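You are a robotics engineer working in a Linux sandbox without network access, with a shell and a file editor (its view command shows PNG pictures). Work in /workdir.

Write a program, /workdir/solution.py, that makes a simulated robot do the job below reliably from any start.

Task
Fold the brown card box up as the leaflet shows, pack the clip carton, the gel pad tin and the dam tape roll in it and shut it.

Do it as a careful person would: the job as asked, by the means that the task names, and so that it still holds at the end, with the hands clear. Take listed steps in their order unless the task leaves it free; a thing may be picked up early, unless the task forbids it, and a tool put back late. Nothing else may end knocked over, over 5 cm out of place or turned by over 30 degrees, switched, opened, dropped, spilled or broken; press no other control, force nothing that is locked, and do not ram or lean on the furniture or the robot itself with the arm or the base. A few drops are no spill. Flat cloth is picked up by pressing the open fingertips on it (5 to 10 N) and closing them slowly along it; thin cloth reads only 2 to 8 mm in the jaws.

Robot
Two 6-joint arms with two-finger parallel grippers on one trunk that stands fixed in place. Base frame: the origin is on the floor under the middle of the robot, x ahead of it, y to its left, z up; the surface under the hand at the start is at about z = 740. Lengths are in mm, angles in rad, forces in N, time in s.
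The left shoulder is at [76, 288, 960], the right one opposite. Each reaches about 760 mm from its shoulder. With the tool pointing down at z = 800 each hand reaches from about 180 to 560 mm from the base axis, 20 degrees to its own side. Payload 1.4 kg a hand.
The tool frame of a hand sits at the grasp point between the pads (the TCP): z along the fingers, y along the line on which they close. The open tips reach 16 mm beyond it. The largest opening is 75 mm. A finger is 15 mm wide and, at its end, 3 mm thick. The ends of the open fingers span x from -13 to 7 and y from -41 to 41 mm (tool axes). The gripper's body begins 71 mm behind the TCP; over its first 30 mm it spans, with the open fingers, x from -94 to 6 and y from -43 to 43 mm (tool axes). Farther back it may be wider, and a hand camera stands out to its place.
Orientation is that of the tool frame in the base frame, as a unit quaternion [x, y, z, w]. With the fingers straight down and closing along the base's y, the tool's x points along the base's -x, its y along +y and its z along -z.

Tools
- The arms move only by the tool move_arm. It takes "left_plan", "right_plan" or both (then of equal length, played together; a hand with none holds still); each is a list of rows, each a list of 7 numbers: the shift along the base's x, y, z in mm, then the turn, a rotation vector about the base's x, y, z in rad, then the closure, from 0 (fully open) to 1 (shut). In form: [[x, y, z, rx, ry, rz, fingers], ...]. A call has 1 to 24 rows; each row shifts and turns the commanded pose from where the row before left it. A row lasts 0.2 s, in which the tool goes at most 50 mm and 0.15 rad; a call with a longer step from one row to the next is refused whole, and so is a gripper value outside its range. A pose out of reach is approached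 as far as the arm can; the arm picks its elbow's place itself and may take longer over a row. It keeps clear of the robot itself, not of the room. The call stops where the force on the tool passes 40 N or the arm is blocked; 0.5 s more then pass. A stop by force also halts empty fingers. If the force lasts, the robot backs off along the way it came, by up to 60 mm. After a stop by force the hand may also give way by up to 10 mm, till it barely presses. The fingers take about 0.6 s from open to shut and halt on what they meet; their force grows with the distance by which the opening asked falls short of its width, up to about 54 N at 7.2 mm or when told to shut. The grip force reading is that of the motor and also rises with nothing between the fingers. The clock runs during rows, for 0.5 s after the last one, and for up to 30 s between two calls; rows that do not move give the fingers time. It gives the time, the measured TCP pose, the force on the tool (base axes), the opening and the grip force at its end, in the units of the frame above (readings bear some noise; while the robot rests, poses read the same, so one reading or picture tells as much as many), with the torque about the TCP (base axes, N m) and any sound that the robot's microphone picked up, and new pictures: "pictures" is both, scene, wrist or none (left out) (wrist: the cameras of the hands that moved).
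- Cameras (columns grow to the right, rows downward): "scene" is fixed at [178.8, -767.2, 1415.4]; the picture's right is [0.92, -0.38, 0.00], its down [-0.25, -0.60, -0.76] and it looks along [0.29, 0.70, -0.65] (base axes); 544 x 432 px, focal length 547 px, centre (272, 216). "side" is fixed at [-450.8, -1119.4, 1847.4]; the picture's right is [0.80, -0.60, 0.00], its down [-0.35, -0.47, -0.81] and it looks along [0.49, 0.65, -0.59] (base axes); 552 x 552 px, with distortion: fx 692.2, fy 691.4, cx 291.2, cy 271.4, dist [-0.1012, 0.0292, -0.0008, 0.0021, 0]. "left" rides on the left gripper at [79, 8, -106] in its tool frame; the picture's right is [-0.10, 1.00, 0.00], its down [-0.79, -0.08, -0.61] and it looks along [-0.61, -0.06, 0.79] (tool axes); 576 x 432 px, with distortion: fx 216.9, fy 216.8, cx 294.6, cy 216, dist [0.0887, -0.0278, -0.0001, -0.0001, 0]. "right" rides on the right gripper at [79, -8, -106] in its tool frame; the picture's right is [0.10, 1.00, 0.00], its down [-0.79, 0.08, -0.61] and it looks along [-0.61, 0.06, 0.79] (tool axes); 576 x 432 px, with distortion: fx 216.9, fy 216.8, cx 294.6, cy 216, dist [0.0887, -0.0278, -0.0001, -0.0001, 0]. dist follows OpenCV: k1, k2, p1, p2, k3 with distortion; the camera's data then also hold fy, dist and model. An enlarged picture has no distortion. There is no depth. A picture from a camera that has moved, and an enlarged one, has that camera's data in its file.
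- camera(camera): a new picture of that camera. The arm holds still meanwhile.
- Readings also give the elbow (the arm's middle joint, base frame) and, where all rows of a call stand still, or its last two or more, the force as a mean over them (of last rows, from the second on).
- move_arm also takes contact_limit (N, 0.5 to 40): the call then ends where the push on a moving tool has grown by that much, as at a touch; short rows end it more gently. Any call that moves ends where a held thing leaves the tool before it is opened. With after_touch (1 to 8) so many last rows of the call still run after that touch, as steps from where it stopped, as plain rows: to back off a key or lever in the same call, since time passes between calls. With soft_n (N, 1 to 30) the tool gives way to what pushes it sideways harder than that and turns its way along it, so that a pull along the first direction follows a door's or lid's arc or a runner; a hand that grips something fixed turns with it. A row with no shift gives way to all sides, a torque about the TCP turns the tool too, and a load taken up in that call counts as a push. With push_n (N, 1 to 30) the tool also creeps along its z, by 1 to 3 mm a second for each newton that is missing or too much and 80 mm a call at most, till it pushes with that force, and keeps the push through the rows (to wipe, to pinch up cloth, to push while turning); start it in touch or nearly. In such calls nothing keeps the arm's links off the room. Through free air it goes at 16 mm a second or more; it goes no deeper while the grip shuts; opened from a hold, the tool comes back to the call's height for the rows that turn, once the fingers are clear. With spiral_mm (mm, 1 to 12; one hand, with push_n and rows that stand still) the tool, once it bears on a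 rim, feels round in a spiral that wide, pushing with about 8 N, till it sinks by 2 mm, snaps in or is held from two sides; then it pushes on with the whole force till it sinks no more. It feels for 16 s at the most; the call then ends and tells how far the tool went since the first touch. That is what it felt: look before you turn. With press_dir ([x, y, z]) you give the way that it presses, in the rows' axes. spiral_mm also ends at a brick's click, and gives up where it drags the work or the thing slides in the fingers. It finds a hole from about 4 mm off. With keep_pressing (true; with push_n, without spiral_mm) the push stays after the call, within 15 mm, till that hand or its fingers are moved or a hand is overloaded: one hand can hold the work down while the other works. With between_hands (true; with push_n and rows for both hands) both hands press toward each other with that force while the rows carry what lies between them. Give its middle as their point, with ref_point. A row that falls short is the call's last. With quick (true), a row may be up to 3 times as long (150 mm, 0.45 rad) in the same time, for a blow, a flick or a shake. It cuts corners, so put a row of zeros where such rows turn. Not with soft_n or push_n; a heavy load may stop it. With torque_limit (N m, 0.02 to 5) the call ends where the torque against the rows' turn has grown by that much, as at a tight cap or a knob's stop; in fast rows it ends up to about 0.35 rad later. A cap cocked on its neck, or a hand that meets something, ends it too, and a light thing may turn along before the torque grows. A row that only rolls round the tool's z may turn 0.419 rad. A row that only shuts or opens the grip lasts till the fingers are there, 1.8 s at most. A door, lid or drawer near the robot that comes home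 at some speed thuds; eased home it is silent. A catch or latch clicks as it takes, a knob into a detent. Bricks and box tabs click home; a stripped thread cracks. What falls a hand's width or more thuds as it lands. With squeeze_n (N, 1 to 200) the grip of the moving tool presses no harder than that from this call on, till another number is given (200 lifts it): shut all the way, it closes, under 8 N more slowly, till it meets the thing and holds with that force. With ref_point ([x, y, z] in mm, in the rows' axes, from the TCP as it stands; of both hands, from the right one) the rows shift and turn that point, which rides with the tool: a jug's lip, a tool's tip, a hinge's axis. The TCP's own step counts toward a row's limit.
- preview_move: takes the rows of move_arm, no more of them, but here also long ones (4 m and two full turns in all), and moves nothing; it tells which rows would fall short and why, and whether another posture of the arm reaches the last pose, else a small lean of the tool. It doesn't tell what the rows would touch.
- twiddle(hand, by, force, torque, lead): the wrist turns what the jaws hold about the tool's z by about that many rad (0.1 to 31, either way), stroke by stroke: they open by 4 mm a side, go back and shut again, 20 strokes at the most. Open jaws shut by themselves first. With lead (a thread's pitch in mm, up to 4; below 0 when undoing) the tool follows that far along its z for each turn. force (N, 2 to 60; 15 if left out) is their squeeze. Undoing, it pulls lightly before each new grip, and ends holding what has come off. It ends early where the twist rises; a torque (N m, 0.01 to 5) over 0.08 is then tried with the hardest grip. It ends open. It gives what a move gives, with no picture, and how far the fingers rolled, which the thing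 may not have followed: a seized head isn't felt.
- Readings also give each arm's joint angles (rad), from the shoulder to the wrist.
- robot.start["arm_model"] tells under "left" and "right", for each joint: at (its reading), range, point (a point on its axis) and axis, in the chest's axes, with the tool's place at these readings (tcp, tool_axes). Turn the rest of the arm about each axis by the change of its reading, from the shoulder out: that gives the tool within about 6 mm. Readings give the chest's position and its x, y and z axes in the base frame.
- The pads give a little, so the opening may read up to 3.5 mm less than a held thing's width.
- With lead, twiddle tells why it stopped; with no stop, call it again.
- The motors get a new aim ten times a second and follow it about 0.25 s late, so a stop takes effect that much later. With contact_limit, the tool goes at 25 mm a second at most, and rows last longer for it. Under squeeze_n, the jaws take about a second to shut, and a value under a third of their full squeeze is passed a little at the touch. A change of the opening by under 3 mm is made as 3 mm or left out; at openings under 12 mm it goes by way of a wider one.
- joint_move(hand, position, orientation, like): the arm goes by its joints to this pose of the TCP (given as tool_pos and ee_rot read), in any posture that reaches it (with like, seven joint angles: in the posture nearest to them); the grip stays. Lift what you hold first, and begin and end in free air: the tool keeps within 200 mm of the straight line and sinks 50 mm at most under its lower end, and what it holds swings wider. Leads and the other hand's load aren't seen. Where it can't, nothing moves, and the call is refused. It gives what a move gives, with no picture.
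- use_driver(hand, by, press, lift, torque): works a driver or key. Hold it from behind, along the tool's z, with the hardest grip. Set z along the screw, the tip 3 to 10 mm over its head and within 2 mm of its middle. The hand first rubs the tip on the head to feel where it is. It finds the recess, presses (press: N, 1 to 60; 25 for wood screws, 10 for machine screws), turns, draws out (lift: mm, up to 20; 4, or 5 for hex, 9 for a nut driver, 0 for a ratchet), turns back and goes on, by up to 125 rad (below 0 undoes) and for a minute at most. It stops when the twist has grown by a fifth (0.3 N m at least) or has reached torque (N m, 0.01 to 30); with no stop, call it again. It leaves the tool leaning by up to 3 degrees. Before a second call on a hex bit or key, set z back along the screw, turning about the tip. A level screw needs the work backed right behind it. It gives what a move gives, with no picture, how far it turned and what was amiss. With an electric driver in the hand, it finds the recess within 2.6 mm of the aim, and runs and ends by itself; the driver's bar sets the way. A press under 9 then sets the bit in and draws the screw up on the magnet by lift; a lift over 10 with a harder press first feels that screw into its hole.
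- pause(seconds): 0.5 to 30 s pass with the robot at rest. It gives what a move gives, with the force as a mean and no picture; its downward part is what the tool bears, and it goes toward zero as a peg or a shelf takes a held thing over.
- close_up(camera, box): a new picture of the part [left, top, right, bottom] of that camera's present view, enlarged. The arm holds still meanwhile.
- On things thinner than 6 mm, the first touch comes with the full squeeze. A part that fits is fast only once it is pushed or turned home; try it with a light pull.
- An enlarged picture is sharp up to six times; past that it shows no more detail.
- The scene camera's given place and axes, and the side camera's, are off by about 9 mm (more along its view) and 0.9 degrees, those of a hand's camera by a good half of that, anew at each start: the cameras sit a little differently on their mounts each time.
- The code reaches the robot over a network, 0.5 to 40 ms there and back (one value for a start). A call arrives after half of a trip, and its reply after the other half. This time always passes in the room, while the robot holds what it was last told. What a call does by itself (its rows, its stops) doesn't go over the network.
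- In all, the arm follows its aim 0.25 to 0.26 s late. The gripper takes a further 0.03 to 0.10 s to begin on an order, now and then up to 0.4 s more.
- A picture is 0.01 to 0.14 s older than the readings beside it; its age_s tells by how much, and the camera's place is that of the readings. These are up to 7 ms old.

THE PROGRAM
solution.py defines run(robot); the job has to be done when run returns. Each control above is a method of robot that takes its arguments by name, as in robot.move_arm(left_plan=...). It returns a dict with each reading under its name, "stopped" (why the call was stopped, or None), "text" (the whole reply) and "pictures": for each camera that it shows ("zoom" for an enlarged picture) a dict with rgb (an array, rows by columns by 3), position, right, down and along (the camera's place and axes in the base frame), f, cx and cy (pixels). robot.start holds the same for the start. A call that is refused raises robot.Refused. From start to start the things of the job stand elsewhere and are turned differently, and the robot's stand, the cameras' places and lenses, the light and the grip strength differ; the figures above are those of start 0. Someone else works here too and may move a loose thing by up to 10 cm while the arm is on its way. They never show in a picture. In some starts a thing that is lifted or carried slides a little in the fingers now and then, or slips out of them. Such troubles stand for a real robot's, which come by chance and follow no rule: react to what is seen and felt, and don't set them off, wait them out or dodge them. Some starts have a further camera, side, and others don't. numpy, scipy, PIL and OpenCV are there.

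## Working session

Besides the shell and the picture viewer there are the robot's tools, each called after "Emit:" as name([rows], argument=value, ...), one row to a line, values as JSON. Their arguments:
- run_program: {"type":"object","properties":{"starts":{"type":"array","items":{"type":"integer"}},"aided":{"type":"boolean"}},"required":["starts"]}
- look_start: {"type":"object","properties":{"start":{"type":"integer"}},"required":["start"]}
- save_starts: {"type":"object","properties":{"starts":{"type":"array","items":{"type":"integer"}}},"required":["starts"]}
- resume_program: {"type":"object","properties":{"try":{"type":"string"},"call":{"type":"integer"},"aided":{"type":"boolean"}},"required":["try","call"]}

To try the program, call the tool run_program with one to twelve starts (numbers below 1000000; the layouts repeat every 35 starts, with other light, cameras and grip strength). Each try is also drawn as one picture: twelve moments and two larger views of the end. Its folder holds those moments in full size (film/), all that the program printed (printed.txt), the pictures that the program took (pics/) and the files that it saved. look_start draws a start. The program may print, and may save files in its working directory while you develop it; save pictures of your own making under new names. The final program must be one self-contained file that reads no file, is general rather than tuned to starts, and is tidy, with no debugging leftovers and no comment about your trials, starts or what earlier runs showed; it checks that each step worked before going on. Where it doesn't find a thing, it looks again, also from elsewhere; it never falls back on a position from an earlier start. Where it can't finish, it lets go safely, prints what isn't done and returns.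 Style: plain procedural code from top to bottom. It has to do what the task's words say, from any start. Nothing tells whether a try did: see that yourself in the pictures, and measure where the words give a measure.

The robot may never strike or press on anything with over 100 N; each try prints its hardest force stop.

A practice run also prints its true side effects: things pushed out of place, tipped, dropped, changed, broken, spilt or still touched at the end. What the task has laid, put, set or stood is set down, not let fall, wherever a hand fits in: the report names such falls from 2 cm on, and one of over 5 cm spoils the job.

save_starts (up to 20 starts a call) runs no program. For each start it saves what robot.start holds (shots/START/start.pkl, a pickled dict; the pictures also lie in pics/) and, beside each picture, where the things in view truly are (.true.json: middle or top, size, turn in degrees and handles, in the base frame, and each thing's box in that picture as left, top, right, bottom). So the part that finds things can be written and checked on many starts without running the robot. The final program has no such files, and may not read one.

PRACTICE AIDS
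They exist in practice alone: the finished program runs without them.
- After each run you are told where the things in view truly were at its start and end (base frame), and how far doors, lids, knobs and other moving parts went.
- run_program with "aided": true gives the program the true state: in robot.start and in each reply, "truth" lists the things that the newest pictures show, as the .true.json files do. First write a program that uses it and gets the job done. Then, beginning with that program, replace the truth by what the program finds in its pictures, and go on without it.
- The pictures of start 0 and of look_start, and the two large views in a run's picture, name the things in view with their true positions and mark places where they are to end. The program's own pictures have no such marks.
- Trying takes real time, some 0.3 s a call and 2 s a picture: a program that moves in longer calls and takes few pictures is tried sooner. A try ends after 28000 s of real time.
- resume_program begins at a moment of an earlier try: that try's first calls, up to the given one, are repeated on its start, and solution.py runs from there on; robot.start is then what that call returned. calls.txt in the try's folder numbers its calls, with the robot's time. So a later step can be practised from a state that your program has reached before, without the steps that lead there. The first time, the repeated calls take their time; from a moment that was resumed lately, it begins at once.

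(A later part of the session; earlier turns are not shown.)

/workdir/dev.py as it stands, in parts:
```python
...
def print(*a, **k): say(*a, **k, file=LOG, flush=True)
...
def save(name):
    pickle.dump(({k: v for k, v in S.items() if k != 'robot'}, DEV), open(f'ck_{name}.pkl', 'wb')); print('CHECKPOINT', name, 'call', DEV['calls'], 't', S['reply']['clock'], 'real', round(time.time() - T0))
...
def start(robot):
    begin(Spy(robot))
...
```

View /workdir/runs/105_start216/film.png

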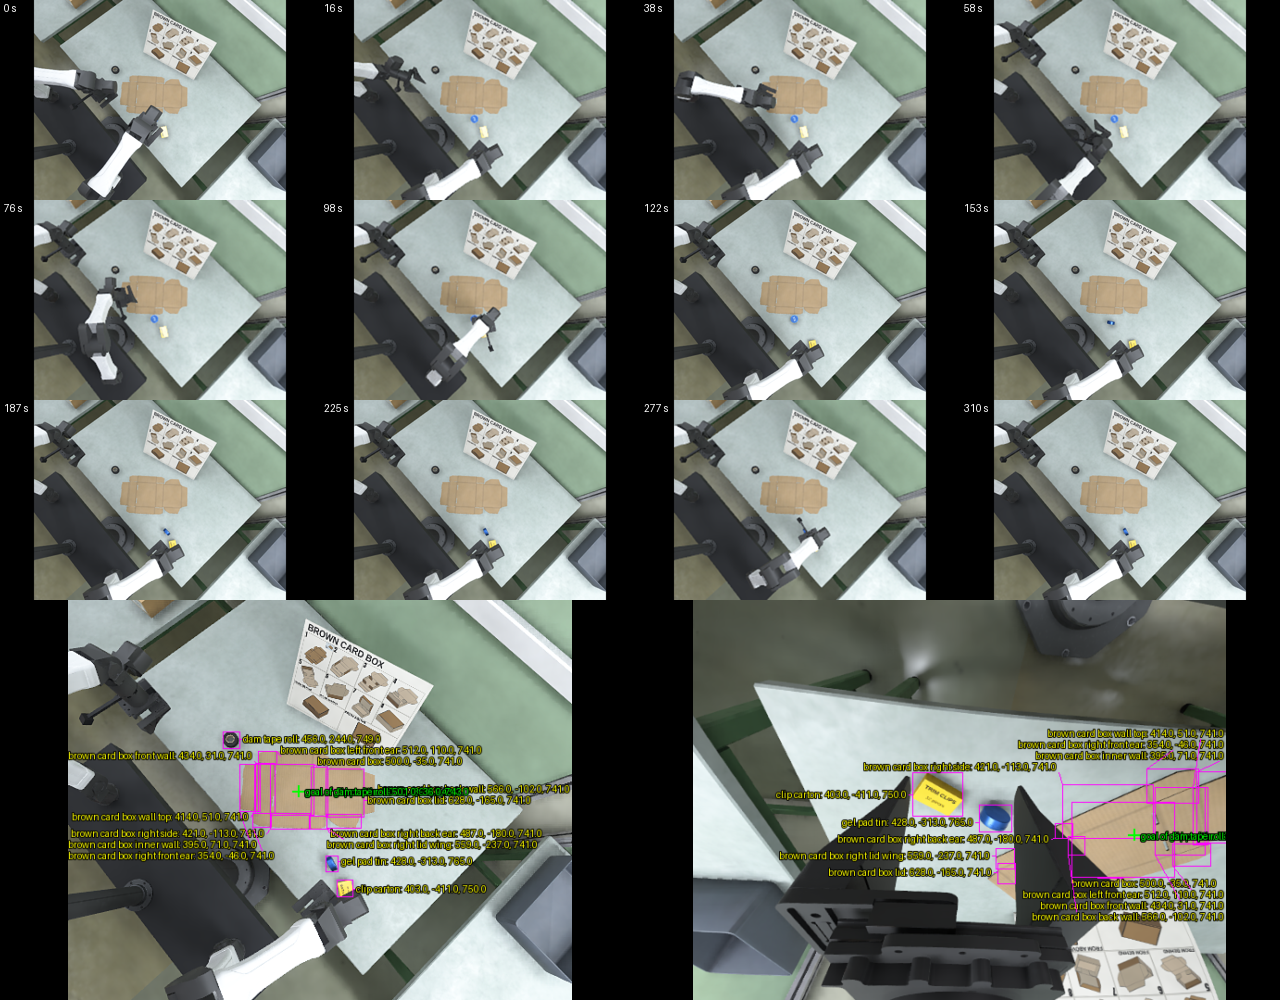

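```bash
cd /workdir; python - <<'E'
from PIL import Image
import os
d='runs/105_start216/pics/'
names=['051_scene','054_right','065_scene','065_right','068_right','081_scene']
ims=[Image.open(d+n+'.png').convert('RGB') for n in names]
W=Image.new('RGB',(576*3,432*2))
for i,im in enumerate(ims): W.paste(im,((i%3)*576,(i//3)*432))
W.save('/tmp/m216.png')
E
ls runs/105_start216/film; cat q8.py
```

```text
00_0s.png
01_16s.png
02_38s.png
03_58s.png
04_76s.png
05_98s.png
06_122s.png
07_153s.png
08_187s.png
09_225s.png
10_277s.png
11_310s.png


# ---------------------------------------------------------------- seeing the things

SIZES = {'clip carton': (70, 45, 21), 'gel pad tin': (51, 51, 19), 'dam tape roll': (54, 54, 18)}
SURE = 0.72  # a match that needs no second look


def is_round(name):
    return SIZES[name][0] == SIZES[name][1]


def is_in_box(spot):
    return encloses(PANELS['base'][3], *((spot[:3] - S['box']['p']) @ S['box']['R'])[:2])


def thing_points(name, spot):
    """Points round the lower and the upper rim of a thing at a spot (x, y, z of its underside, turn)."""
    length, width, height = SIZES[name]
    ring = np.array([about(UP, degrees)[:2, 0] for degrees in range(0, 360, 15)])
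    if not is_round(name):
        ring /= np.abs(ring).max(1, keepdims=True)
    ring = ring * [length / 2, width / 2]
    return np.vstack([np.c_[ring, np.full(len(ring), z)] for z in (0, height)]) @ about(UP, spot[3]).T + spot[:3]


def thing_mask(name, cam):
    """1 where a picture has the thing's colour. The tin is blue, the tape black, the carton yellow or a pale glare."""
    smooth = cv2.GaussianBlur(cam['rgb'].astype(np.float32), (0, 0), 0.6)
    (red, green, blue), top = np.moveaxis(smooth, 2, 0), smooth.max(2)
    if name == 'gel pad tin':
        return np.float32(blue - red > 0.28 * (top + 15))
    if name == 'dam tape roll':
        return np.float32((top < 0.5 * np.percentile(top, 70)) & (np.abs(brownness(cam['rgb'])) < 0.25))
    yellow = np.uint8(np.minimum(red, green) - blue - 1.2 * np.abs(red - green) > 0.17 * (top + 15))
    gain = smooth / np.median(smooth[top > np.percentile(top, 40)], 0)
    glare = (green > 235) | (gain[..., 1] > 1.1) & (gain[..., 0] - gain[..., 2] > 0.12) & (green > 0.83 * red)
    patches = cv2.connectedComponents(np.uint8(glare) & ~yellow)[1]
    areas = np.bincount(patches.ravel()) * ((cam['position'][2] - TABLE - SIZES[name][2]) / cam['focal'][0]) ** 2
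    glare &= (areas[patches] < 5000) & np.isin(patches, patches[cv2.dilate(yellow, np.ones((7, 7))) > 0])
    return np.float32(cv2.morphologyEx(yellow | glare, cv2.MORPH_CLOSE, np.ones((3, 3))))


def thing_template(name, turn, x, y):
    """Weights for the points (x, y) round a thing's middle: above 0 where it has its colour, below 0 next to that."""
    length, width, _ = SIZES[name]
    u, v = np.tensordot(about(UP, -turn)[:2, :2], [x, y], 1)
    beyond = np.hypot(u, v) - width / 2 if is_round(name) else np.maximum(abs(u) - length / 2, abs(v) - width / 2)
    bands = [(-11, -2, 1), (4, 14, -0.8), (-18, -13, -0.6)] if name == 'dam tape roll' else [(-99, -2, 1), (5, 14, -1)]
    parts = [((beyond > low) & (beyond < high), weight) for low, high, weight in bands]
    return np.float32(sum(weight * part / part.sum() for part, weight in parts))


def search_thing(name, cam, mask):
    """The best match (up to 1) for a thing on the table in one picture, and its spot."""
    step, half, options = 2, 26, []
    image, seen = top_view(cam, mask, TABLE + SIZES[name][2] * (1 if name == 'dam tape roll' else 0.5), step)
    image = np.pad(image * seen, half)
    x, y = np.meshgrid(*[np.arange(-half, half + 1) * step] * 2, indexing='ij')
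    for turn in [0] if is_round(name) else range(0, 180, 15):
        score = cv2.matchTemplate(image, thing_template(name, turn, x, y), cv2.TM_CCORR)
        score[:int(S['edge'] / step)] = score[380:] = score[:, :65] = score[:, -65:] = -1
        i, j = np.unravel_index(score.argmax(), score.shape)
        options.append((score[i, j], vec(i * step, j * step - 700, TABLE, turn)))
    return best_of(options)


def fit_thing(name, cam, mask, spot):
    """Shift and turn a thing until its outline holds as much of its colour as can be. Gives that share and its spot."""
    def outline(spot):
        hull = cv2.convexHull(np.int32((project(cam, thing_points(name, spot)) - low) * 64 - 8))
        return cv2.fillConvexPoly(np.zeros(patch.shape, np.uint8), hull, 1, shift=4)

    pixels = project(cam, thing_points(name, spot))
    low, high = (np.int32(np.clip(corner, 0, cam['size'])) for corner in (pixels.min(0) - 30, pixels.max(0) + 30))
    patch = cv2.resize(mask[low[1]:high[1], low[0]:high[0]], None, fx=4, fy=4)
    for size in (4, 4, 2, 2, 1, 1, 0.5):
        for step in [vec(1, 0, 0, 0), vec(0, 1, 0, 0)] + [vec(0, 0, 0, 2)] * (not is_round(name)):
            spots = [spot + step * size * k for k in (0, -1, 1)]
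            spot = max(spots, key=lambda spot: ((patch - 0.5) * outline(spot)).sum())
    return (patch * outline(spot)).sum() / max(outline(spot).sum(), 1) * in_picture(cam, pixels, 0).mean(), spot


def spot_thing(name, cam):
    """How surely (up to 1) a picture shows a thing, and its spot. The steeper a view, the more it counts."""
    mask = thing_mask(name, cam)
    match, spot = search_thing(name, cam, mask)
    if match < 0.3:
        return 0, spot
    spot[2] += 3 * is_in_box(spot)
    share, spot = fit_thing(name, cam, mask, spot)
    if not is_round(name):  # seen aslant it looks about square, so it may lie crosswise
        other = fit_thing(name, cam, mask, spot + [0, 0, 0, 90])
        if other[0] > share + 0.05:
            share, spot = other
    hole = 0.15 if name == 'dam tape roll' else 0
    return min(match + 0.15, share + hole) - 0.3 * (1 - unit(cam['position'] - spot[:3])[2]), spot


def find_things(*names):
    """Find things in the latest pictures. For those that don't show well, look again from one post after the other."""
    best = dict.fromkeys(names, (0, None))
    for post in (None, *POSTS):
        if post:
            S['cams'] = look_from(post)
        for name in names:
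            if best[name][0] < SURE:
                best[name] = best_of([best[name], *(spot_thing(name, cam) for cam in S['cams'])])
        if all(match >= SURE for match, _ in best.values()):
            break
    for name, (match, spot) in best.items():
        if match < 0.42:
            raise Trouble(f'the {name} is not to be seen')
        S['things'][name] = spot
```

View /tmp/m216.png

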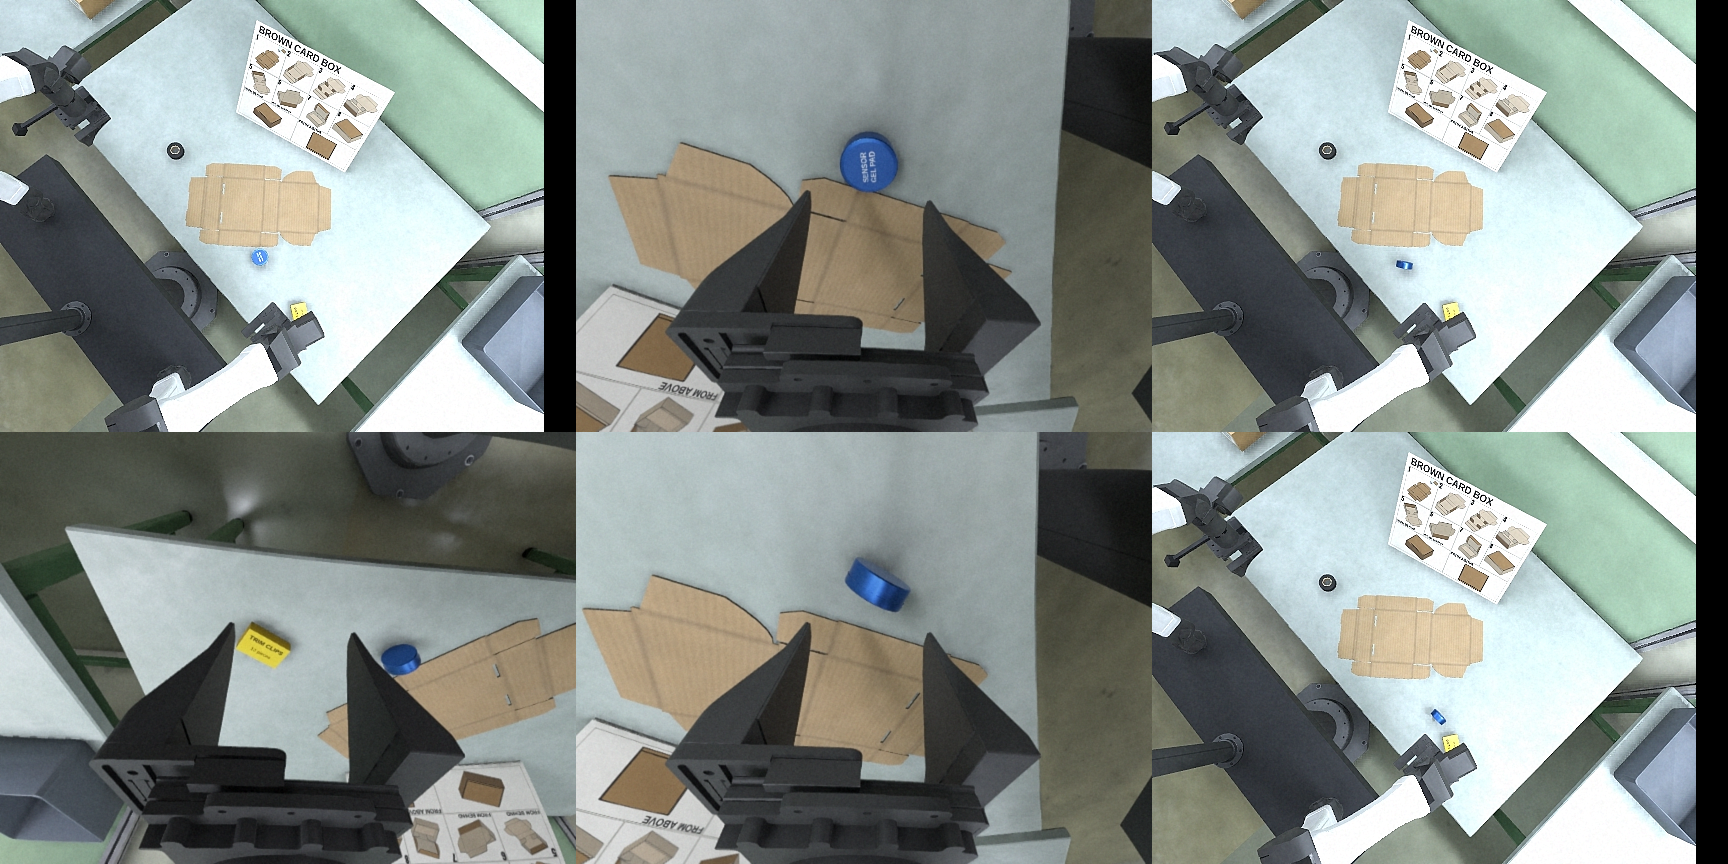

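```bash
cd /workdir; cmp solution.py final_v3.py && echo same; cat > solution.py <<'E'
import numpy as np
def show(tag, r):
    print(tag, r.get('clock'), r['right_tool_pos'], r['right_ee_rot'], r['right_width'], r['right_ft_force'], r.get('stopped'))
    for t in r.get('truth') or []:
        if 'tin' in str(t.get('name')) and 'goal' not in str(t.get('name')): print('   ', t)
def run(robot):
    print(robot.start['text'][:1500])
    show('start', robot.start)
    r = robot.camera(camera='right'); show('cam', r)
    r = robot.camera(camera='scene'); show('cam', r)
E
cat q1.py
```

```text
same
"""Fold the flat card box up, pack the clip carton, the gel pad tin and the dam tape roll in it, and shut it.

The arms are soft and read their own places badly, so the program first calibrates both hands and all cameras on the
outline of the flat blank. It then folds one panel after the other in the leaflet's order, each well past its angle
because card springs back. After every step a model of the box is fitted to new pictures, and a step that did not take
is done again. The job itself stands at the end of the file.

Lengths are in mm, forces in N, joint angles and rotation vectors in rad, and all other angles in degrees.
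A pose is a place p with a matrix R of axes, in the base frame unless said otherwise.
"""
import cv2
import numpy as np
from scipy.ndimage import map_coordinates
from scipy.optimize import least_squares
from scipy.spatial.transform import Rotation

HANDS = ('left', 'right')
SIDE = {'left': 1, 'right': -1}
OTHER = {'left': 'right', 'right': 'left'}
TABLE = 740.0
UP = np.array([0, 0, 1.0])
DOWN = np.diag([-1.0, 1, -1])  # tool axes with the fingers straight down
TIP = np.array([0, 0, 16.0])  # between the fingertips, in the tool's axes
S = {}  # all that the program knows; `begin` lists it


class Trouble(Exception):
    """A step can't be done or didn't work."""


# ---------------------------------------------------------------- geometry

def vec(*v):
    return np.array(v, float)


def unit(v):
    return np.asarray(v, float) / np.linalg.norm(v)


def rot(v):
    return cv2.Rodrigues(np.asarray(v, float))[0]


def about(axis, degrees):
    return rot(np.radians(degrees) * np.asarray(axis, float))


def rotvec(R):
    return Rotation.from_matrix(R).as_rotvec()


def wrap(degrees):
    return (degrees + 180) % 360 - 180


def heading(v):
    return np.degrees(np.arctan2(v[1], v[0]))


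def frame(z, y):
    """Tool axes with the fingers along z, closing along y as nearly as can be."""
    z = unit(z)
    x = unit(np.cross(y, z))
    return np.column_stack([x, np.cross(z, x), z])


def best_of(options, default=None):
    """Of some options, each a tuple that begins with its mark, the one with the highest."""
    return max(options, key=lambda option: option[0], default=default)


# ---------------------------------------------------------------- the arms' kinematics

FLANGE = np.array([[0, 0, 1.0], [0, 1, 0], [-1, 0, 0]])
LOW = vec(-2.6, -1.536, 0.035, -1.536, -1.536, -2.059)  # the joints' ranges
HIGH = vec(2.6, 2.059, 3.054, 1.536, 1.536, 2.059)
WEIGHTS = vec(0, 14.4, 9.6, 4.5, 3.5, 7.4)  # of the link after each joint
FLEX = vec(0.6, 0.6, 1.1, 8, 14, 8) / 1000  # rad per N m that a joint gives way unseen by its reading


def foot(hand):
    return vec(60, 300 * SIDE[hand], 960)


def forward(hand, q):
    """The TCP's place and axes for joint angles q, with a point and the axis of each joint."""
    R = rot([0, 0, q[0]])
    p = foot(hand)
    points, axes = [p], [UP]
    p = p + 20 * R[:, 0]
    for bend, link in ((q[1], [0, 0, 264]), (q[2] - np.pi / 2, [245, 0, 60]), (q[3], [74, 0, 0])):
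        points.append(p)
        axes.append(R[:, 1])
        R = R @ rot([0, bend, 0])
        p = p + R @ link
    R = R @ rot([0, 0, q[4]])
    points += [p, p]
    axes += [R[:, 2], R[:, 0]]
    R = R @ rot([q[5], 0, 0]) @ FLANGE
    return p + 166.3 * R[:, 2] + 44 * R[:, 0], R, np.array(points), np.array(axes)


def inverse(hand, p, R):
    """Joint angles for a pose of the TCP, or None beyond the arm's length."""
    wrist = p - 166.3 * R[:, 2] - 44 * R[:, 0] - foot(hand)
    swing = np.arctan2(wrist[1], wrist[0])
    M = rot([0, 0, -swing]) @ R @ FLANGE.T
    pitch = np.arctan2(-M[2, 0], M[0, 0])
    out = np.hypot(wrist[0], wrist[1]) - 20 - 74 * np.cos(pitch)
    up = wrist[2] + 74 * np.sin(pitch)
    span, upper, fore = np.hypot(out, up), 264, 252.24
    if not 30 < span < upper + fore - 0.5:
        return None
    a = np.arctan2(up, out) + np.arccos((upper ** 2 + span ** 2 - fore ** 2) / (2 * upper * span))
    b = np.arctan2(up - upper * np.sin(a), out - upper * np.cos(a)) - np.arctan2(60, 245)
    yaw, roll = np.arcsin(np.clip(M[1, 0], -1, 1)), np.arctan2(-M[1, 2], M[1, 1])
    return vec(swing, np.pi / 2 - a, a - b, pitch + b, yaw, roll)


def torques(hand, q, force, at):
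    """The joints' torques (N m) from the arm's weight, and those that press with a force at the tool's point `at`."""
    p, R, points, axes = forward(hand, q)
    middles = np.vstack([points[0], (points[1:4] + points[2:5]) / 2, points[4] + 20 * R[:, 2], p + R @ [-30, 0, -100]])
    moments = np.cumsum((WEIGHTS[:, None] * middles)[::-1], 0)[::-1] - np.cumsum(WEIGHTS[::-1])[::-1, None] * points
    weight = axes[:, 1] * moments[:, 0] - axes[:, 0] * moments[:, 1]
    return weight / 1000, np.cross(axes, p + R @ at - points) @ force / 1000


def mount(hand, cal):
    """The turn and the shift by which the arm's foot is off its given place."""
    tilt = rot([cal[9], cal[10] - 0.013, 0])
    return tilt, foot(hand) + cal[6:9] - tilt @ foot(hand)


def joints_for(hand, p, R):
    """The joint readings at which the TCP truly has this pose."""
    tilt, shift = mount(hand, S['cal'][hand])
    q = inverse(hand, tilt.T @ (p - shift), tilt.T @ R)
    return None if q is None else q - S['cal'][hand][:6] - FLEX * torques(hand, q, np.zeros(3), TIP)[0]


def margin(hand, p, R):
    """How far (rad) a pose of the TCP keeps from the joints' ends and from the stretched arm."""
    q = joints_for(hand, p, R)
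    return -1.0 if q is None else min((q - LOW).min(), (HIGH - q).min(), q[2] - 0.5)


def read_pose(hand):
    reply = S['reply']
    return np.array(reply[hand + '_tool_pos'], float), Rotation.from_quat(reply[hand + '_ee_rot']).as_matrix()


def read_joints(hand):
    """The joint readings, reckoned from the pose where that can be done, as the pose reads finer."""
    a, s = S['reply'][hand + '_joint angles'], SIDE[hand]
    q = inverse(hand, *read_pose(hand))
    return vec(-s * a[0], a[1], a[3], a[4], s * (a[5] - np.pi / 2), -s * a[6]) if q is None else q


def read_width(hand):
    return S['reply'][hand + '_width']


def true_pose(hand, q=None, cal=None, force=np.zeros(3), at=TIP):
    """Where the TCP truly is at the joint readings q."""
    cal = S['cal'][hand] if cal is None else cal
    q = (read_joints(hand) if q is None else q) + cal[:6]
    weight, press = torques(hand, q, force, at)
    p, R = forward(hand, q + FLEX * (weight - press / 2))[:2]
    tilt, shift = mount(hand, cal)
    return tilt @ p + shift, tilt @ R


def place_of(hand, at=TIP):
    """Where the tool's point `at` truly is now."""
    p, R = true_pose(hand, force=S['arm'][hand]['force'], at=S['arm'][hand]['at'])
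    return p + R @ at


# ---------------------------------------------------------------- motion

STIFF = vec(80, 80, 80, 10, 10, 10)  # of the joints, N m per rad
LAG = np.array([[-5, -17, -19, -15, -13, -10], [6, 19, 13, 13, 14, 12]]) / 1000  # how far they trail, either way


def call(control, **arguments):
    """Use one of the robot's controls, counting the clicks that are heard."""
    reply = getattr(S['robot'], control)(**arguments)
    S['clicks'] += reply['text'].count('click')
    return reply


def act(control, **arguments):
    """Use a control that gives the arms' readings, and keep them."""
    S['reply'] = call(control, **arguments)
    return S['reply']


def way(p=None, R=None, grip=None, force=None, at=None, seconds=0):
    """A way point: the tool's point `at` goes to p and presses with `force`. What is left out stays as it is."""
    return dict(p=p, R=R, grip=grip, force=force, at=at, seconds=seconds)


def adopt(hand):
    """Take the arm's present pose as its aim."""
    arm = S['arm'][hand]
    arm['sent'] = read_pose(hand)
    arm['p'], arm['R'] = true_pose(hand)
    arm['force'], arm['sense'] = np.zeros(3), np.zeros(6)


def resync(hand):
    """Make sure of what the arm is commanded to, after a call that fell short. The hand must be in free air."""
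    p, R = read_pose(hand)
    try:
        act('joint_move', hand=hand, position=p.tolist(), orientation=Rotation.from_matrix(R).as_quat().tolist())
    except S['robot'].Refused as refusal:
        print(f'The {hand} arm stays as it is: {refusal}')
    adopt(hand)
    S['arm'][hand].update(sent=(p, R), lag=LAG)


def sample(ways, speed, turn):
    """Cut way points into states 0.2 s apart, as many for each hand."""
    now = {h: {k: S['arm'][h][k] for k in ('p', 'R', 'grip', 'force', 'at')} for h in ways}
    path = {h: [] for h in ways}
    for i in range(max(map(len, ways.values()))):
        legs, seconds = {}, 0.2
        for h in ways:
            w = ways[h][i] if i < len(ways[h]) else way()
            a = now[h]
            b = {k: a[k] if w[k] is None else np.asarray(w[k], float) for k in ('R', 'grip', 'force', 'at')}
            first = a['p'] + a['R'] @ b['at']
            last = first if w['p'] is None else np.asarray(w['p'], float)
            b['p'] = last - b['R'] @ b['at']
            twist = rotvec(b['R'] @ a['R'].T)
            changes = (last - first) / speed, (b['p'] - a['p']) / 200, twist / turn, (b['force'] - a['force']) / 30
            seconds = max(seconds, w['seconds'], *map(np.linalg.norm, changes))
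            legs[h], now[h] = (a, b, first, last, twist), b
        count = int(np.ceil(seconds * 5 - 1e-6))
        for h, (a, b, first, last, twist) in legs.items():
            for u in np.arange(1, count + 1) / count:
                R = rot(twist * u) @ a['R']
                path[h].append(dict(p=first + (last - first) * u - R @ b['at'], R=R, at=b['at'],
                                    grip=float(a['grip'] + (b['grip'] - a['grip']) * u),
                                    force=a['force'] + (b['force'] - a['force']) * u))
    return path


def friction(hand, q):
    """By what factor each joint's friction exceeds its usual value: the shoulder's grows with its load."""
    return vec(1, 0.28 + abs(torques(hand, q, np.zeros(3), TIP)[0][1]) / 10, 1, 1, 1, 1)


def aims(hand, path):
    """Poses to command so that the soft arm follows the path: friction and the wanted force are fed forward."""
    arm = S['arm'][hand]
    before, sense, lag, out = joints_for(hand, arm['p'], arm['R']), arm['sense'], arm['lag'], []
    for state in path:
        q = joints_for(hand, state['p'], state['R'])
        if q is None or (q < LOW - 0.12).any() or (q > HIGH + 0.12).any():
            raise Trouble(f'the {hand} hand does not reach {np.round(state["p"])}')
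        step, before = q - (q if before is None else before), q
        sense, lag = np.clip(sense + step / 0.002, -1, 1), LAG + (lag - LAG) * np.exp(-np.abs(step) / 0.25)
        trail = (lag[0] + (lag[1] - lag[0]) * (sense + 1) / 2) * friction(hand, q)
        press = torques(hand, q, state['force'], state['at'])[1] * (FLEX / 2 + 1 / STIFF)
        out.append(dict(state, sense=sense, lag=lag, sent=forward(hand, np.clip(q + trail + press, LOW, HIGH))[:2]))
    return out


def rows_for(plan, hold):
    """The rows of move_arm, by hand, that command a plan and then stand still for `hold` rows."""
    sent, rows = {h: S['arm'][h]['sent'] for h in plan}, []
    for states in zip(*plan.values()):
        states = dict(zip(plan, states))
        poses = {h: states[h]['sent'] for h in plan}
        step = {h: np.r_[p - sent[h][0], rotvec(R @ sent[h][1].T)] for h, (p, R) in poses.items()}
        parts = int(max(max(np.linalg.norm(d[:3]) / 49, np.linalg.norm(d[3:]) / 0.148) for d in step.values())) + 1
        rows += [{h: [*map(float, step[h] / parts), states[h]['grip']] for h in plan}] * parts
        sent = poses
    return rows + [{h: [0.0] * 6 + [plan[h][-1]['grip']] for h in plan}] * hold


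def move(ways, speed=200, turn=0.65, hold=2, slipping=0, pictures=None, **options):
    """Run way points, given by hand, at `speed` mm and `turn` rad a second at most.

    Any stop is a trouble, but where card is meant to slip out of the fingers the move goes on `slipping` times."""
    ways = {h: w if isinstance(w, list) else [w] for h, w in ways.items()}
    plan = {h: aims(h, path) for h, path in sample(ways, speed, turn).items()}
    rows = rows_for(plan, hold)
    for i in range(0, len(rows), 24):
        if pictures and i + 24 >= len(rows):
            options['pictures'] = pictures
        reply = act('move_arm', **{h + '_plan': [row[h] for row in rows[i:i + 24]] for h in plan}, **options)
        if reply['stopped'] or 'short by' in reply['text']:
            kept = {h: way(a['p'] + a['R'] @ a['at'], a['R'], force=a['force']) for h, a in S['arm'].items()}
            for h in HANDS if reply['stopped'] else plan:
                adopt(h)
            for h in plan:
                S['arm'][h]['grip'] = rows[i][h][6]
            if slipping and 'left the tool' in str(reply['stopped']):
                return move(kept | ways, speed=speed, turn=turn, hold=hold, slipping=slipping - 1, **options)
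            raise Trouble(f'a move was cut short ({reply["stopped"] or "out of reach"})')
    for h in plan:
        S['arm'][h].update(plan[h][-1])


def settle(*hands, within=1.0):
    """Bring hands that touch nothing nearer to their aims, learning how far each joint trails here."""
    for _ in range(4):
        off = []
        for h in hands:
            arm, q = S['arm'][h], read_joints(h)
            trail = np.clip((inverse(h, *arm['sent']) - q) / friction(h, q), LAG - 0.015, LAG + 0.015)
            arm['lag'] = np.where([arm['sense'] < -0.9, arm['sense'] > 0.9], trail, arm['lag'])
            if np.linalg.norm(place_of(h) - arm['p'] - arm['R'] @ TIP) > within:
                miss = joints_for(h, arm['p'], arm['R']) - q
                arm['sense'] = np.where(np.abs(miss) > vec(1, 1, 1, 2, 2, 8) / 1000, np.sign(miss), arm['sense'])
                off.append(h)
        if not off:
            break
        move({h: way() for h in off})
```

Emit:
resume_program(try="105_start216", call=38, aided=true)

```text
start 216: the program crashed; ended at 133 s after 1 calls; force stops 0; side effects: none; picture: runs/106_start216/film.png
truly, at the start (base frame, mm): brown card box middle [500.0, -35.0, 741.0], turned -135.0 degrees; clip carton middle [419.0, -306.0, 750.0], turned 60.0 degrees; brown card box inside top [501.0, -36.0, 743.0], turned -135.0 degrees; gel pad tin middle [429.0, -201.0, 749.0], turned -110.0 degrees; dam tape roll middle [456.0, 244.0, 749.0], turned -59.0 degrees; brown card box inner wall middle [395.0, 71.0, 741.0], turned to 0.0 degrees (shut 90.0, open 0.0); brown card box right front ear middle [354.0, -46.0, 741.0], turned to -0.0 degrees (shut 90.0, open 0.0); brown card box wall top middle [414.0, 51.0, 741.0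], turned to -0.0 degrees (shut 90.0, open 0.0); brown card box front wall middle [434.0, 31.0, 741.0], turned to -0.0 degrees (shut 90.0, open 0.0); brown card box right side middle [421.0, -113.0, 741.0], turned to -0.0 degrees (shut 90.0, open 0.0); brown card box right back ear middle [487.0, -180.0, 741.0], turned to 0.0 degrees (shut 90.0, open 0.0); brown card box left front ear middle [512.0, 110.0, 741.0], turned to -0.0 degrees (shut 90.0, open 0.0); brown card box right lid wing middle [559.0, -237.0, 741.0], turned to 0.0 degrees (shut 90.0, open 0.0); brown card box left side middle [579.0, 43.0, 741.0], turned to -0.0 degrees (shut 90.0, open 0.0); brown card box back wall middle [566.0, -102.0, 741.0], turned to -0.0 degrees (shut 90.0, open 0.0); brown card box lid middle [628.0, -165.0, 741.0], turned to -0.0 degrees (shut 90.0, open 0.0)
truly, at the end (base frame, mm): brown card box middle [500.0, -35.0, 741.0], turned -135.0 degrees; clip carton middle [403.0, -411.0, 750.0], turned 60.0 degrees; brown card box inside top [501.0, -36.0, 743.0], turned -135.0 degrees; gel pad tin middle [377.0, -192.0, 749.0], turned -110.0 degrees; dam tape roll middle [456.0, 244.0, 749.0], turned -59.0 degrees; brown card box right back ear middle [487.0, -180.0, 741.0], turned to 0.0 degrees (shut 90.0, open 0.0); brown card box right side middle [421.0, -113.0, 741.0], turned to -0.0 degrees (shut 90.0, open 0.0); brown card box right lid wing middle [559.0, -237.0, 741.0], turned to 0.0 degrees (shut 90.0, open 0.0); brown card box back wall middle [566.0, -102.0, 741.0], turned to -0.0 degrees (shut 90.0, open 0.0); brown card box right front ear middle [354.0, -46.0, 741.0], turned to -0.0 degrees (shut 90.0, open 0.0); brown card box lid middle [628.0, -165.0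, 741.0], turned to -0.0 degrees (shut 90.0, open 0.0); brown card box front wall middle [434.0, 31.0, 741.0], turned to -0.0 degrees (shut 90.0, open 0.0); brown card box wall top middle [414.0, 51.0, 741.0], turned to -0.0 degrees (shut 90.0, open 0.0); brown card box lid flap middle [687.0, -224.0, 741.0], turned to 0.0 degrees (shut 90.0, open 0.0); brown card box inner wall middle [395.0, 71.0, 741.0], turned to 0.0 degrees (shut 90.0, open 0.0); brown card box left back ear middle [644.0, -23.0, 741.0], turned to 0.0 degrees (shut 90.0, open 0.0)
truly, parts that move: brown card box inner wall turns from 90 (shut) to 0 (open) degrees: 0 at the start, 0 to 0 on the way, 0 at the end; brown card box right front ear turns from 90 (shut) to 0 (open) degrees: -0 at the start, -0 to -0 on the way, -0 at the end; brown card box wall top turns from 90 (shut) to 0 (open) degrees: -0 at the start, -0 to -0 on the way, -0 at the end; brown card box front wall turns from 90 (shut) to 0 (open) degrees: -0 at the start, -0 to -0 on the way, -0 at the end; brown card box right side turns from 90 (shut) to 0 (open) degrees: -0 at the start, -0 to -0 on the way, -0 at the end; brown card box right back ear turns from 90 (shut) to 0 (open) degrees: 0 at the start, 0 to 0 on the way, 0 at the end; brown card box left front ear turns from 90 (shut) to 0 (open) degrees: -0 at the start, -0 to -0 on the way, -0 at the end; brown card box right lid wing turns from 90 (shut) to 0 (open) degrees: 0 at the start, 0 to 0 on the way, 0 at the end
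clock: 132.8
left_tool_pos: [278.7, 382.8, 914.5]
left_ee_rot: [0.008, 1.0, -0.002, 0.004]
left_ft_force: [3.5, -0.4, -0.7]
left_mean force: [2.07, -0.13, 0.02]
left_wrist_torque: [0.05, -0.02, 0.07]
left_width: 75.0
left_grasp_force: 0.1
left_joint angles: [-0.305, 0.04, 0.0, 2.046, 1.049, 1.566, -0.323]
left_elbow: [89.1, 309.0, 1223.9]
right_tool_pos: [425.8, -201.1, 786.2]
right_ee_rot: [-0.462, 0.887, 0.02, -0.013]
right_ft_force: [6.1, 0.4, -2.4]
right_mean force: [5.99, 0.87, -0.91]
right_wrist_torque: [0.04, 0.03, 0.01]
right_width: 69.0
right_grasp_force: 0.0
right_joint angles: [0.319, 0.763, 0.0, 1.567, 0.845, 1.538, -0.642]
right_elbow: [252.1, -237.0, 1151.1]
right joints allow a turn about the tool's z of: [2.793, -1.396]
chest position: [-0.1, 0.2, 960.0]
chest axes: [[1.0, 0.0, 0.0], [0.0, 1.0, 0.0], [0.0, 0.0, 1.0]]
start 132.8 [425.8, -201.1, 786.2] [-0.462, 0.887, 0.02, -0.013] 69.0 [6.1, 0.4, -2.4] None
    {'name': 'gel pad tin', 'centre': [377.0, -192.0, 749.0], 'size': [51.0, 51.0, 19.0], 'yaw': -110.0, 'tilt': 0, 'foot_top_z': [740.0, 759.0]}
Traceback (most recent call last):
  File "solution.py", line 9, in run
    r = robot.camera(camera='right'); show('cam', r)
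                                      ~~~~^^^^^^^^^^
  File "solution.py", line 3, in show
    print(tag, r.get('clock'), r['right_tool_pos'], r['right_ee_rot'], r['right_width'], r['right_ft_force'], r.get('stopped'))
                               ~^^^^^^^^^^^^^^^^^^
KeyError: 'right_tool_pos'
```

```bash
cd /workdir; cat > solution.py <<'E'
import numpy as np
def show(tag, r):
    print(tag, r.get('clock'), r.get('right_tool_pos'), r.get('right_width'), r.get('right_ft_force'), r.get('stopped'))
    for t in r.get('truth') or []:
        if 'tin' in str(t.get('name')) and 'goal' not in str(t.get('name')): print('   ', t)
def run(robot):
    show('start', robot.start)
    r = robot.camera(camera='right'); show('cam', r)
E
cat q3.py
```

```text
# ---------------------------------------------------------------- room for the hands

# Balls that cover an open hand, from its fingertips to its wrist: middle in the tool's axes, and radius.
BALLS = np.array([[x, y * s, z, radius] for s in (1, -1) for x, y, z, radius in (
    (1, 36, 14, 10), (-9, 42, -31, 19), (-38, 37, -50, 27), (-74, 31, -79, 31), (-9, 31, -73, 32), (-44, 0, -130, 45),
    (86, 0, -127, 16), (-42, 0, -175, 41))], float)
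BAR = vec(0, 0, 827), vec(159, 429, 38)  # the middle and half the size of the robot's crossbar, which the arms shun
# Places for the left fingertips from which the table is searched; the right ones stand opposite.
POSTS = (280, 380, 900), (400, 280, 950), (370, 130, 950), (380, 490, 950)


def balls(p, R):
    """The middles of the balls that cover a hand with its TCP at p."""
    return p + BALLS[:, :3] @ R.T


def gap_between(a, b):
    """The gap between two hands, given by their balls."""
    distances = np.linalg.norm(a[..., :, None, :] - b[..., None, :, :], axis=-1)
    return (distances - BALLS[:, 3:] - BALLS[:, 3]).min((-1, -2))


def ease(hand, p, R):
    """Above 0 where a pose of the TCP is in reach and clear of the robot's crossbar, 1 where it is well so."""
    reach = margin(hand, p, R) / 0.3
    if reach < 0:
        return reach
    p, R, joints, _ = forward(hand, joints_for(hand, p, R))
    beyond = np.abs(np.vstack([balls(p, R), joints[3]]) - BAR[0]) - BAR[1]
    gap = (np.linalg.norm(np.maximum(beyond, 0), axis=1) - np.r_[BALLS[:, 3], 50]).min()
    return min(reach, (gap - 8) / 40, 1.0)


def clearance(p, R, opening, points):
    """About how far the nearest of some points is from the fingers, the body and the camera of a hand."""
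    x, y, z = ((points - p) @ R).T
    y, up = np.abs(y), 16 - z
    inside, outside = opening / 2 - y, y - opening / 2 - 3 - 0.22 * up
    finger = np.max([x - 6, (-6 - 0.6 * up - x) * 0.86, -up, up - 87, inside, outside], 0)
    body = np.max([x - 8, -100 - x, y - 46, 78 - up, up - 220], 0)
    camera = np.max([x - 102, -x, y - 22, np.abs(up - 128) - 24], 0)
    return min(finger.min(), body.min(), camera.min())


def tool(bulge=0, out=0, across=0):
    """Tool axes: fingers down, their slanted edges towards the heading `bulge`, the wrist leant along x and along y."""
    return about([0, 1, 0], out) @ about([-1, 0, 0], across) @ about(UP, bulge) @ DOWN


def closure(opening):
    return 1 - opening / 75


def eased(hand, tip, R):
    """A pose of the fingertips, with the fingers tipped away from the shoulder as far as the arm needs to take it."""
    axis = unit(np.cross(tip - foot(hand), UP))
    for degrees in range(0, 45, 3):
        turn = about(axis, degrees) @ R
        if margin(hand, tip - turn @ TIP, turn) > 0.04:
            return tip, turn
    return tip, R


def between(hand, first, last, parts):
    """Poses of the fingertips on the straight line between two, turned as the joints can follow."""
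    a, b = (joints_for(hand, p - R @ TIP, R) for p, R in (first, last))
    if a is None or b is None:
        raise Trouble(f'the {hand} hand does not reach {np.round(last[0])}')
    return [(first[0] + (last[0] - first[0]) * u, true_pose(hand, a + (b - a) * u)[1]) for u in parts]


def travel(ways, **options):
    """Take hands to their first way points over the top of the box, then along the rest."""
    points, legs = outline_points(S['box']), {}
    for h, path in ways.items():
        first, *rest = path if isinstance(path, list) else [path]
        arm = S['arm'][h]
        here, there = arm['p'] + arm['R'] @ TIP, first['p'] + first['R'] @ (TIP - first['at'])
        aside = np.linalg.norm(points[:, None, :2] - np.linspace(here, there, 12)[:, :2], axis=2).min(1)
        top = max((points[:, 2] - np.maximum(aside - 90, 0)).max() + 35, TABLE + 80)
        here[2], there[2] = max(here[2], top), max(there[2], top)
        start, end = eased(h, here, arm['R']), eased(h, there, first['R'])
        poses = [eased(h, *pose) for pose in between(h, start, end, (0.25, 0.5, 0.75))] + [end]
        legs[h] = [way(*start, force=np.zeros(3), at=TIP), *(way(*pose, first['grip']) for pose in poses), first, *rest]
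    move(legs, **options)


def parked(hand, post=POSTS[0]):
    """The way point of an open hand at a post."""
    return way(np.multiply(post, [1, SIDE[hand], 1]), DOWN, 0, np.zeros(3), TIP)


def lift_off(hand):
    move({hand: [way(force=np.zeros(3)), way(place_of(hand) + 90 * UP, at=TIP)]})


def let_go(hand, opening=34, back=60):
    """Open the fingers and draw them back along themselves."""
    arm = S['arm'][hand]
    away = way(arm['p'] - back * arm['R'][:, 2], at=np.zeros(3))
    move({hand: [way(force=np.zeros(3)), way(grip=closure(opening), seconds=0.8), away]}, squeeze_n=200)
    S['busy'].discard(hand)


def back_off():
    """After a mishap: both hands stop pressing, let go, draw back, and get their commands in step again."""
    S['busy'].clear()
    for h in HANDS:
        p, R = read_pose(h)
        slack = np.clip(p - S['arm'][h]['sent'][0], -28, 28)
        grip = closure(min(read_width(h) + 24, 75))
        away = (UP - R[:, 2]) * np.clip((TABLE + 200 - p[2]) / 8, 0, 9)
        steps = [(slack, S['arm'][h]['grip'])] + [(np.zeros(3), grip)] * 5 + [(away, grip)] * 5
        rows = [[*map(float, shift), 0.0, 0.0, 0.0, fingers] for shift, fingers in steps]
        act('move_arm', **{h + '_plan': rows}, squeeze_n=200)
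        S['arm'][h]['grip'] = grip
        resync(h)
```

Emit:
resume_program(try="105_start216", call=39, aided=true)

```text
start 216: the program ran to its end; ended at 134 s after 1 calls; force stops 0; side effects: none; picture: runs/107_start216/film.png
truly, at the start (base frame, mm): brown card box middle [500.0, -35.0, 741.0], turned -135.0 degrees; clip carton middle [419.0, -306.0, 750.0], turned 60.0 degrees; brown card box inside top [501.0, -36.0, 743.0], turned -135.0 degrees; gel pad tin middle [429.0, -201.0, 749.0], turned -110.0 degrees; dam tape roll middle [456.0, 244.0, 749.0], turned -59.0 degrees; brown card box inner wall middle [395.0, 71.0, 741.0], turned to 0.0 degrees (shut 90.0, open 0.0); brown card box right front ear middle [354.0, -46.0, 741.0], turned to -0.0 degrees (shut 90.0, open 0.0); brown card box wall top middle [414.0, 51.0, 741.0], turned to -0.0 degrees (shut 90.0, open 0.0); brown card box front wall middle [434.0, 31.0, 741.0], turned to -0.0 degrees (shut 90.0, open 0.0); brown card box right side middle [421.0, -113.0, 741.0], turned to -0.0 degrees (shut 90.0, open 0.0); brown card box right back ear middle [487.0, -180.0, 741.0], turned to 0.0 degrees (shut 90.0, open 0.0); brown card box left front ear middle [512.0, 110.0, 741.0], turned to -0.0 degrees (shut 90.0, open 0.0); brown card box right lid wing middle [559.0, -237.0, 741.0], turned to 0.0 degrees (shut 90.0, open 0.0); brown card box left side middle [579.0, 43.0, 741.0], turned to -0.0 degrees (shut 90.0, open 0.0); brown card box back wall middle [566.0, -102.0, 741.0], turned to -0.0 degrees (shut 90.0, open 0.0); brown card box lid middle [628.0, -165.0, 741.0], turned to -0.0 degrees (shut 90.0, open 0.0)
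truly, at the end (base frame, mm): brown card box middle [500.0, -35.0, 741.0], turned -135.0 degrees; clip carton middle [403.0, -411.0, 750.0], turned 60.0 degrees; brown card box inside top [501.0, -36.0, 743.0], turned -135.0 degrees; gel pad tin middle [377.0, -192.0, 749.0], turned -110.0 degrees; dam tape roll middle [456.0, 244.0, 749.0], turned -59.0 degrees; brown card box right back ear middle [487.0, -180.0, 741.0], turned to 0.0 degrees (shut 90.0, open 0.0); brown card box right side middle [421.0, -113.0, 741.0], turned to -0.0 degrees (shut 90.0, open 0.0); brown card box right lid wing middle [559.0, -237.0, 741.0], turned to 0.0 degrees (shut 90.0, open 0.0); brown card box back wall middle [566.0, -102.0, 741.0], turned to -0.0 degrees (shut 90.0, open 0.0); brown card box right front ear middle [354.0, -46.0, 741.0], turned to -0.0 degrees (shut 90.0, open 0.0); brown card box lid middle [628.0, -165.0, 741.0], turned to -0.0 degrees (shut 90.0, open 0.0); brown card box front wall middle [434.0, 31.0, 741.0], turned to -0.0 degrees (shut 90.0, open 0.0); brown card box wall top middle [414.0, 51.0, 741.0], turned to -0.0 degrees (shut 90.0, open 0.0); brown card box lid flap middle [687.0, -224.0, 741.0], turned to 0.0 degrees (shut 90.0, open 0.0); brown card box inner wall middle [395.0, 71.0, 741.0], turned to 0.0 degrees (shut 90.0, open 0.0); brown card box left back ear middle [644.0, -23.0, 741.0], turned to 0.0 degrees (shut 90.0, open 0.0)
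truly, parts that move: brown card box inner wall turns from 90 (shut) to 0 (open) degrees: 0 at the start, 0 to 0 on the way, 0 at the end; brown card box right front ear turns from 90 (shut) to 0 (open) degrees: -0 at the start, -0 to -0 on the way, -0 at the end; brown card box wall top turns from 90 (shut) to 0 (open) degrees: -0 at the start, -0 to -0 on the way, -0 at the end; brown card box front wall turns from 90 (shut) to 0 (open) degrees: -0 at the start, -0 to -0 on the way, -0 at the end; brown card box right side turns from 90 (shut) to 0 (open) degrees: -0 at the start, -0 to -0 on the way, -0 at the end; brown card box right back ear turns from 90 (shut) to 0 (open) degrees: 0 at the start, 0 to 0 on the way, 0 at the end; brown card box left front ear turns from 90 (shut) to 0 (open) degrees: -0 at the start, -0 to -0 on the way, -0 at the end; brown card box right lid wing turns from 90 (shut) to 0 (open) degrees: 0 at the start, 0 to 0 on the way, 0 at the end
start 133.9 [425.8, -201.1, 790.4] 69.0 [0.3, -1.3, -3.7] None
    {'name': 'gel pad tin', 'centre': [377.0, -192.0, 749.0], 'size': [51.0, 51.0, 19.0], 'yaw': -110.0, 'tilt': 0, 'foot_top_z': [740.0, 759.0]}
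cam None None None None None
    {'name': 'gel pad tin', 'centre': [377.0, -192.0, 749.0], 'size': [51.0, 51.0, 19.0], 'yaw': -110.0, 'tilt': 0, 'foot_top_z': [740.0, 759.0]}
```

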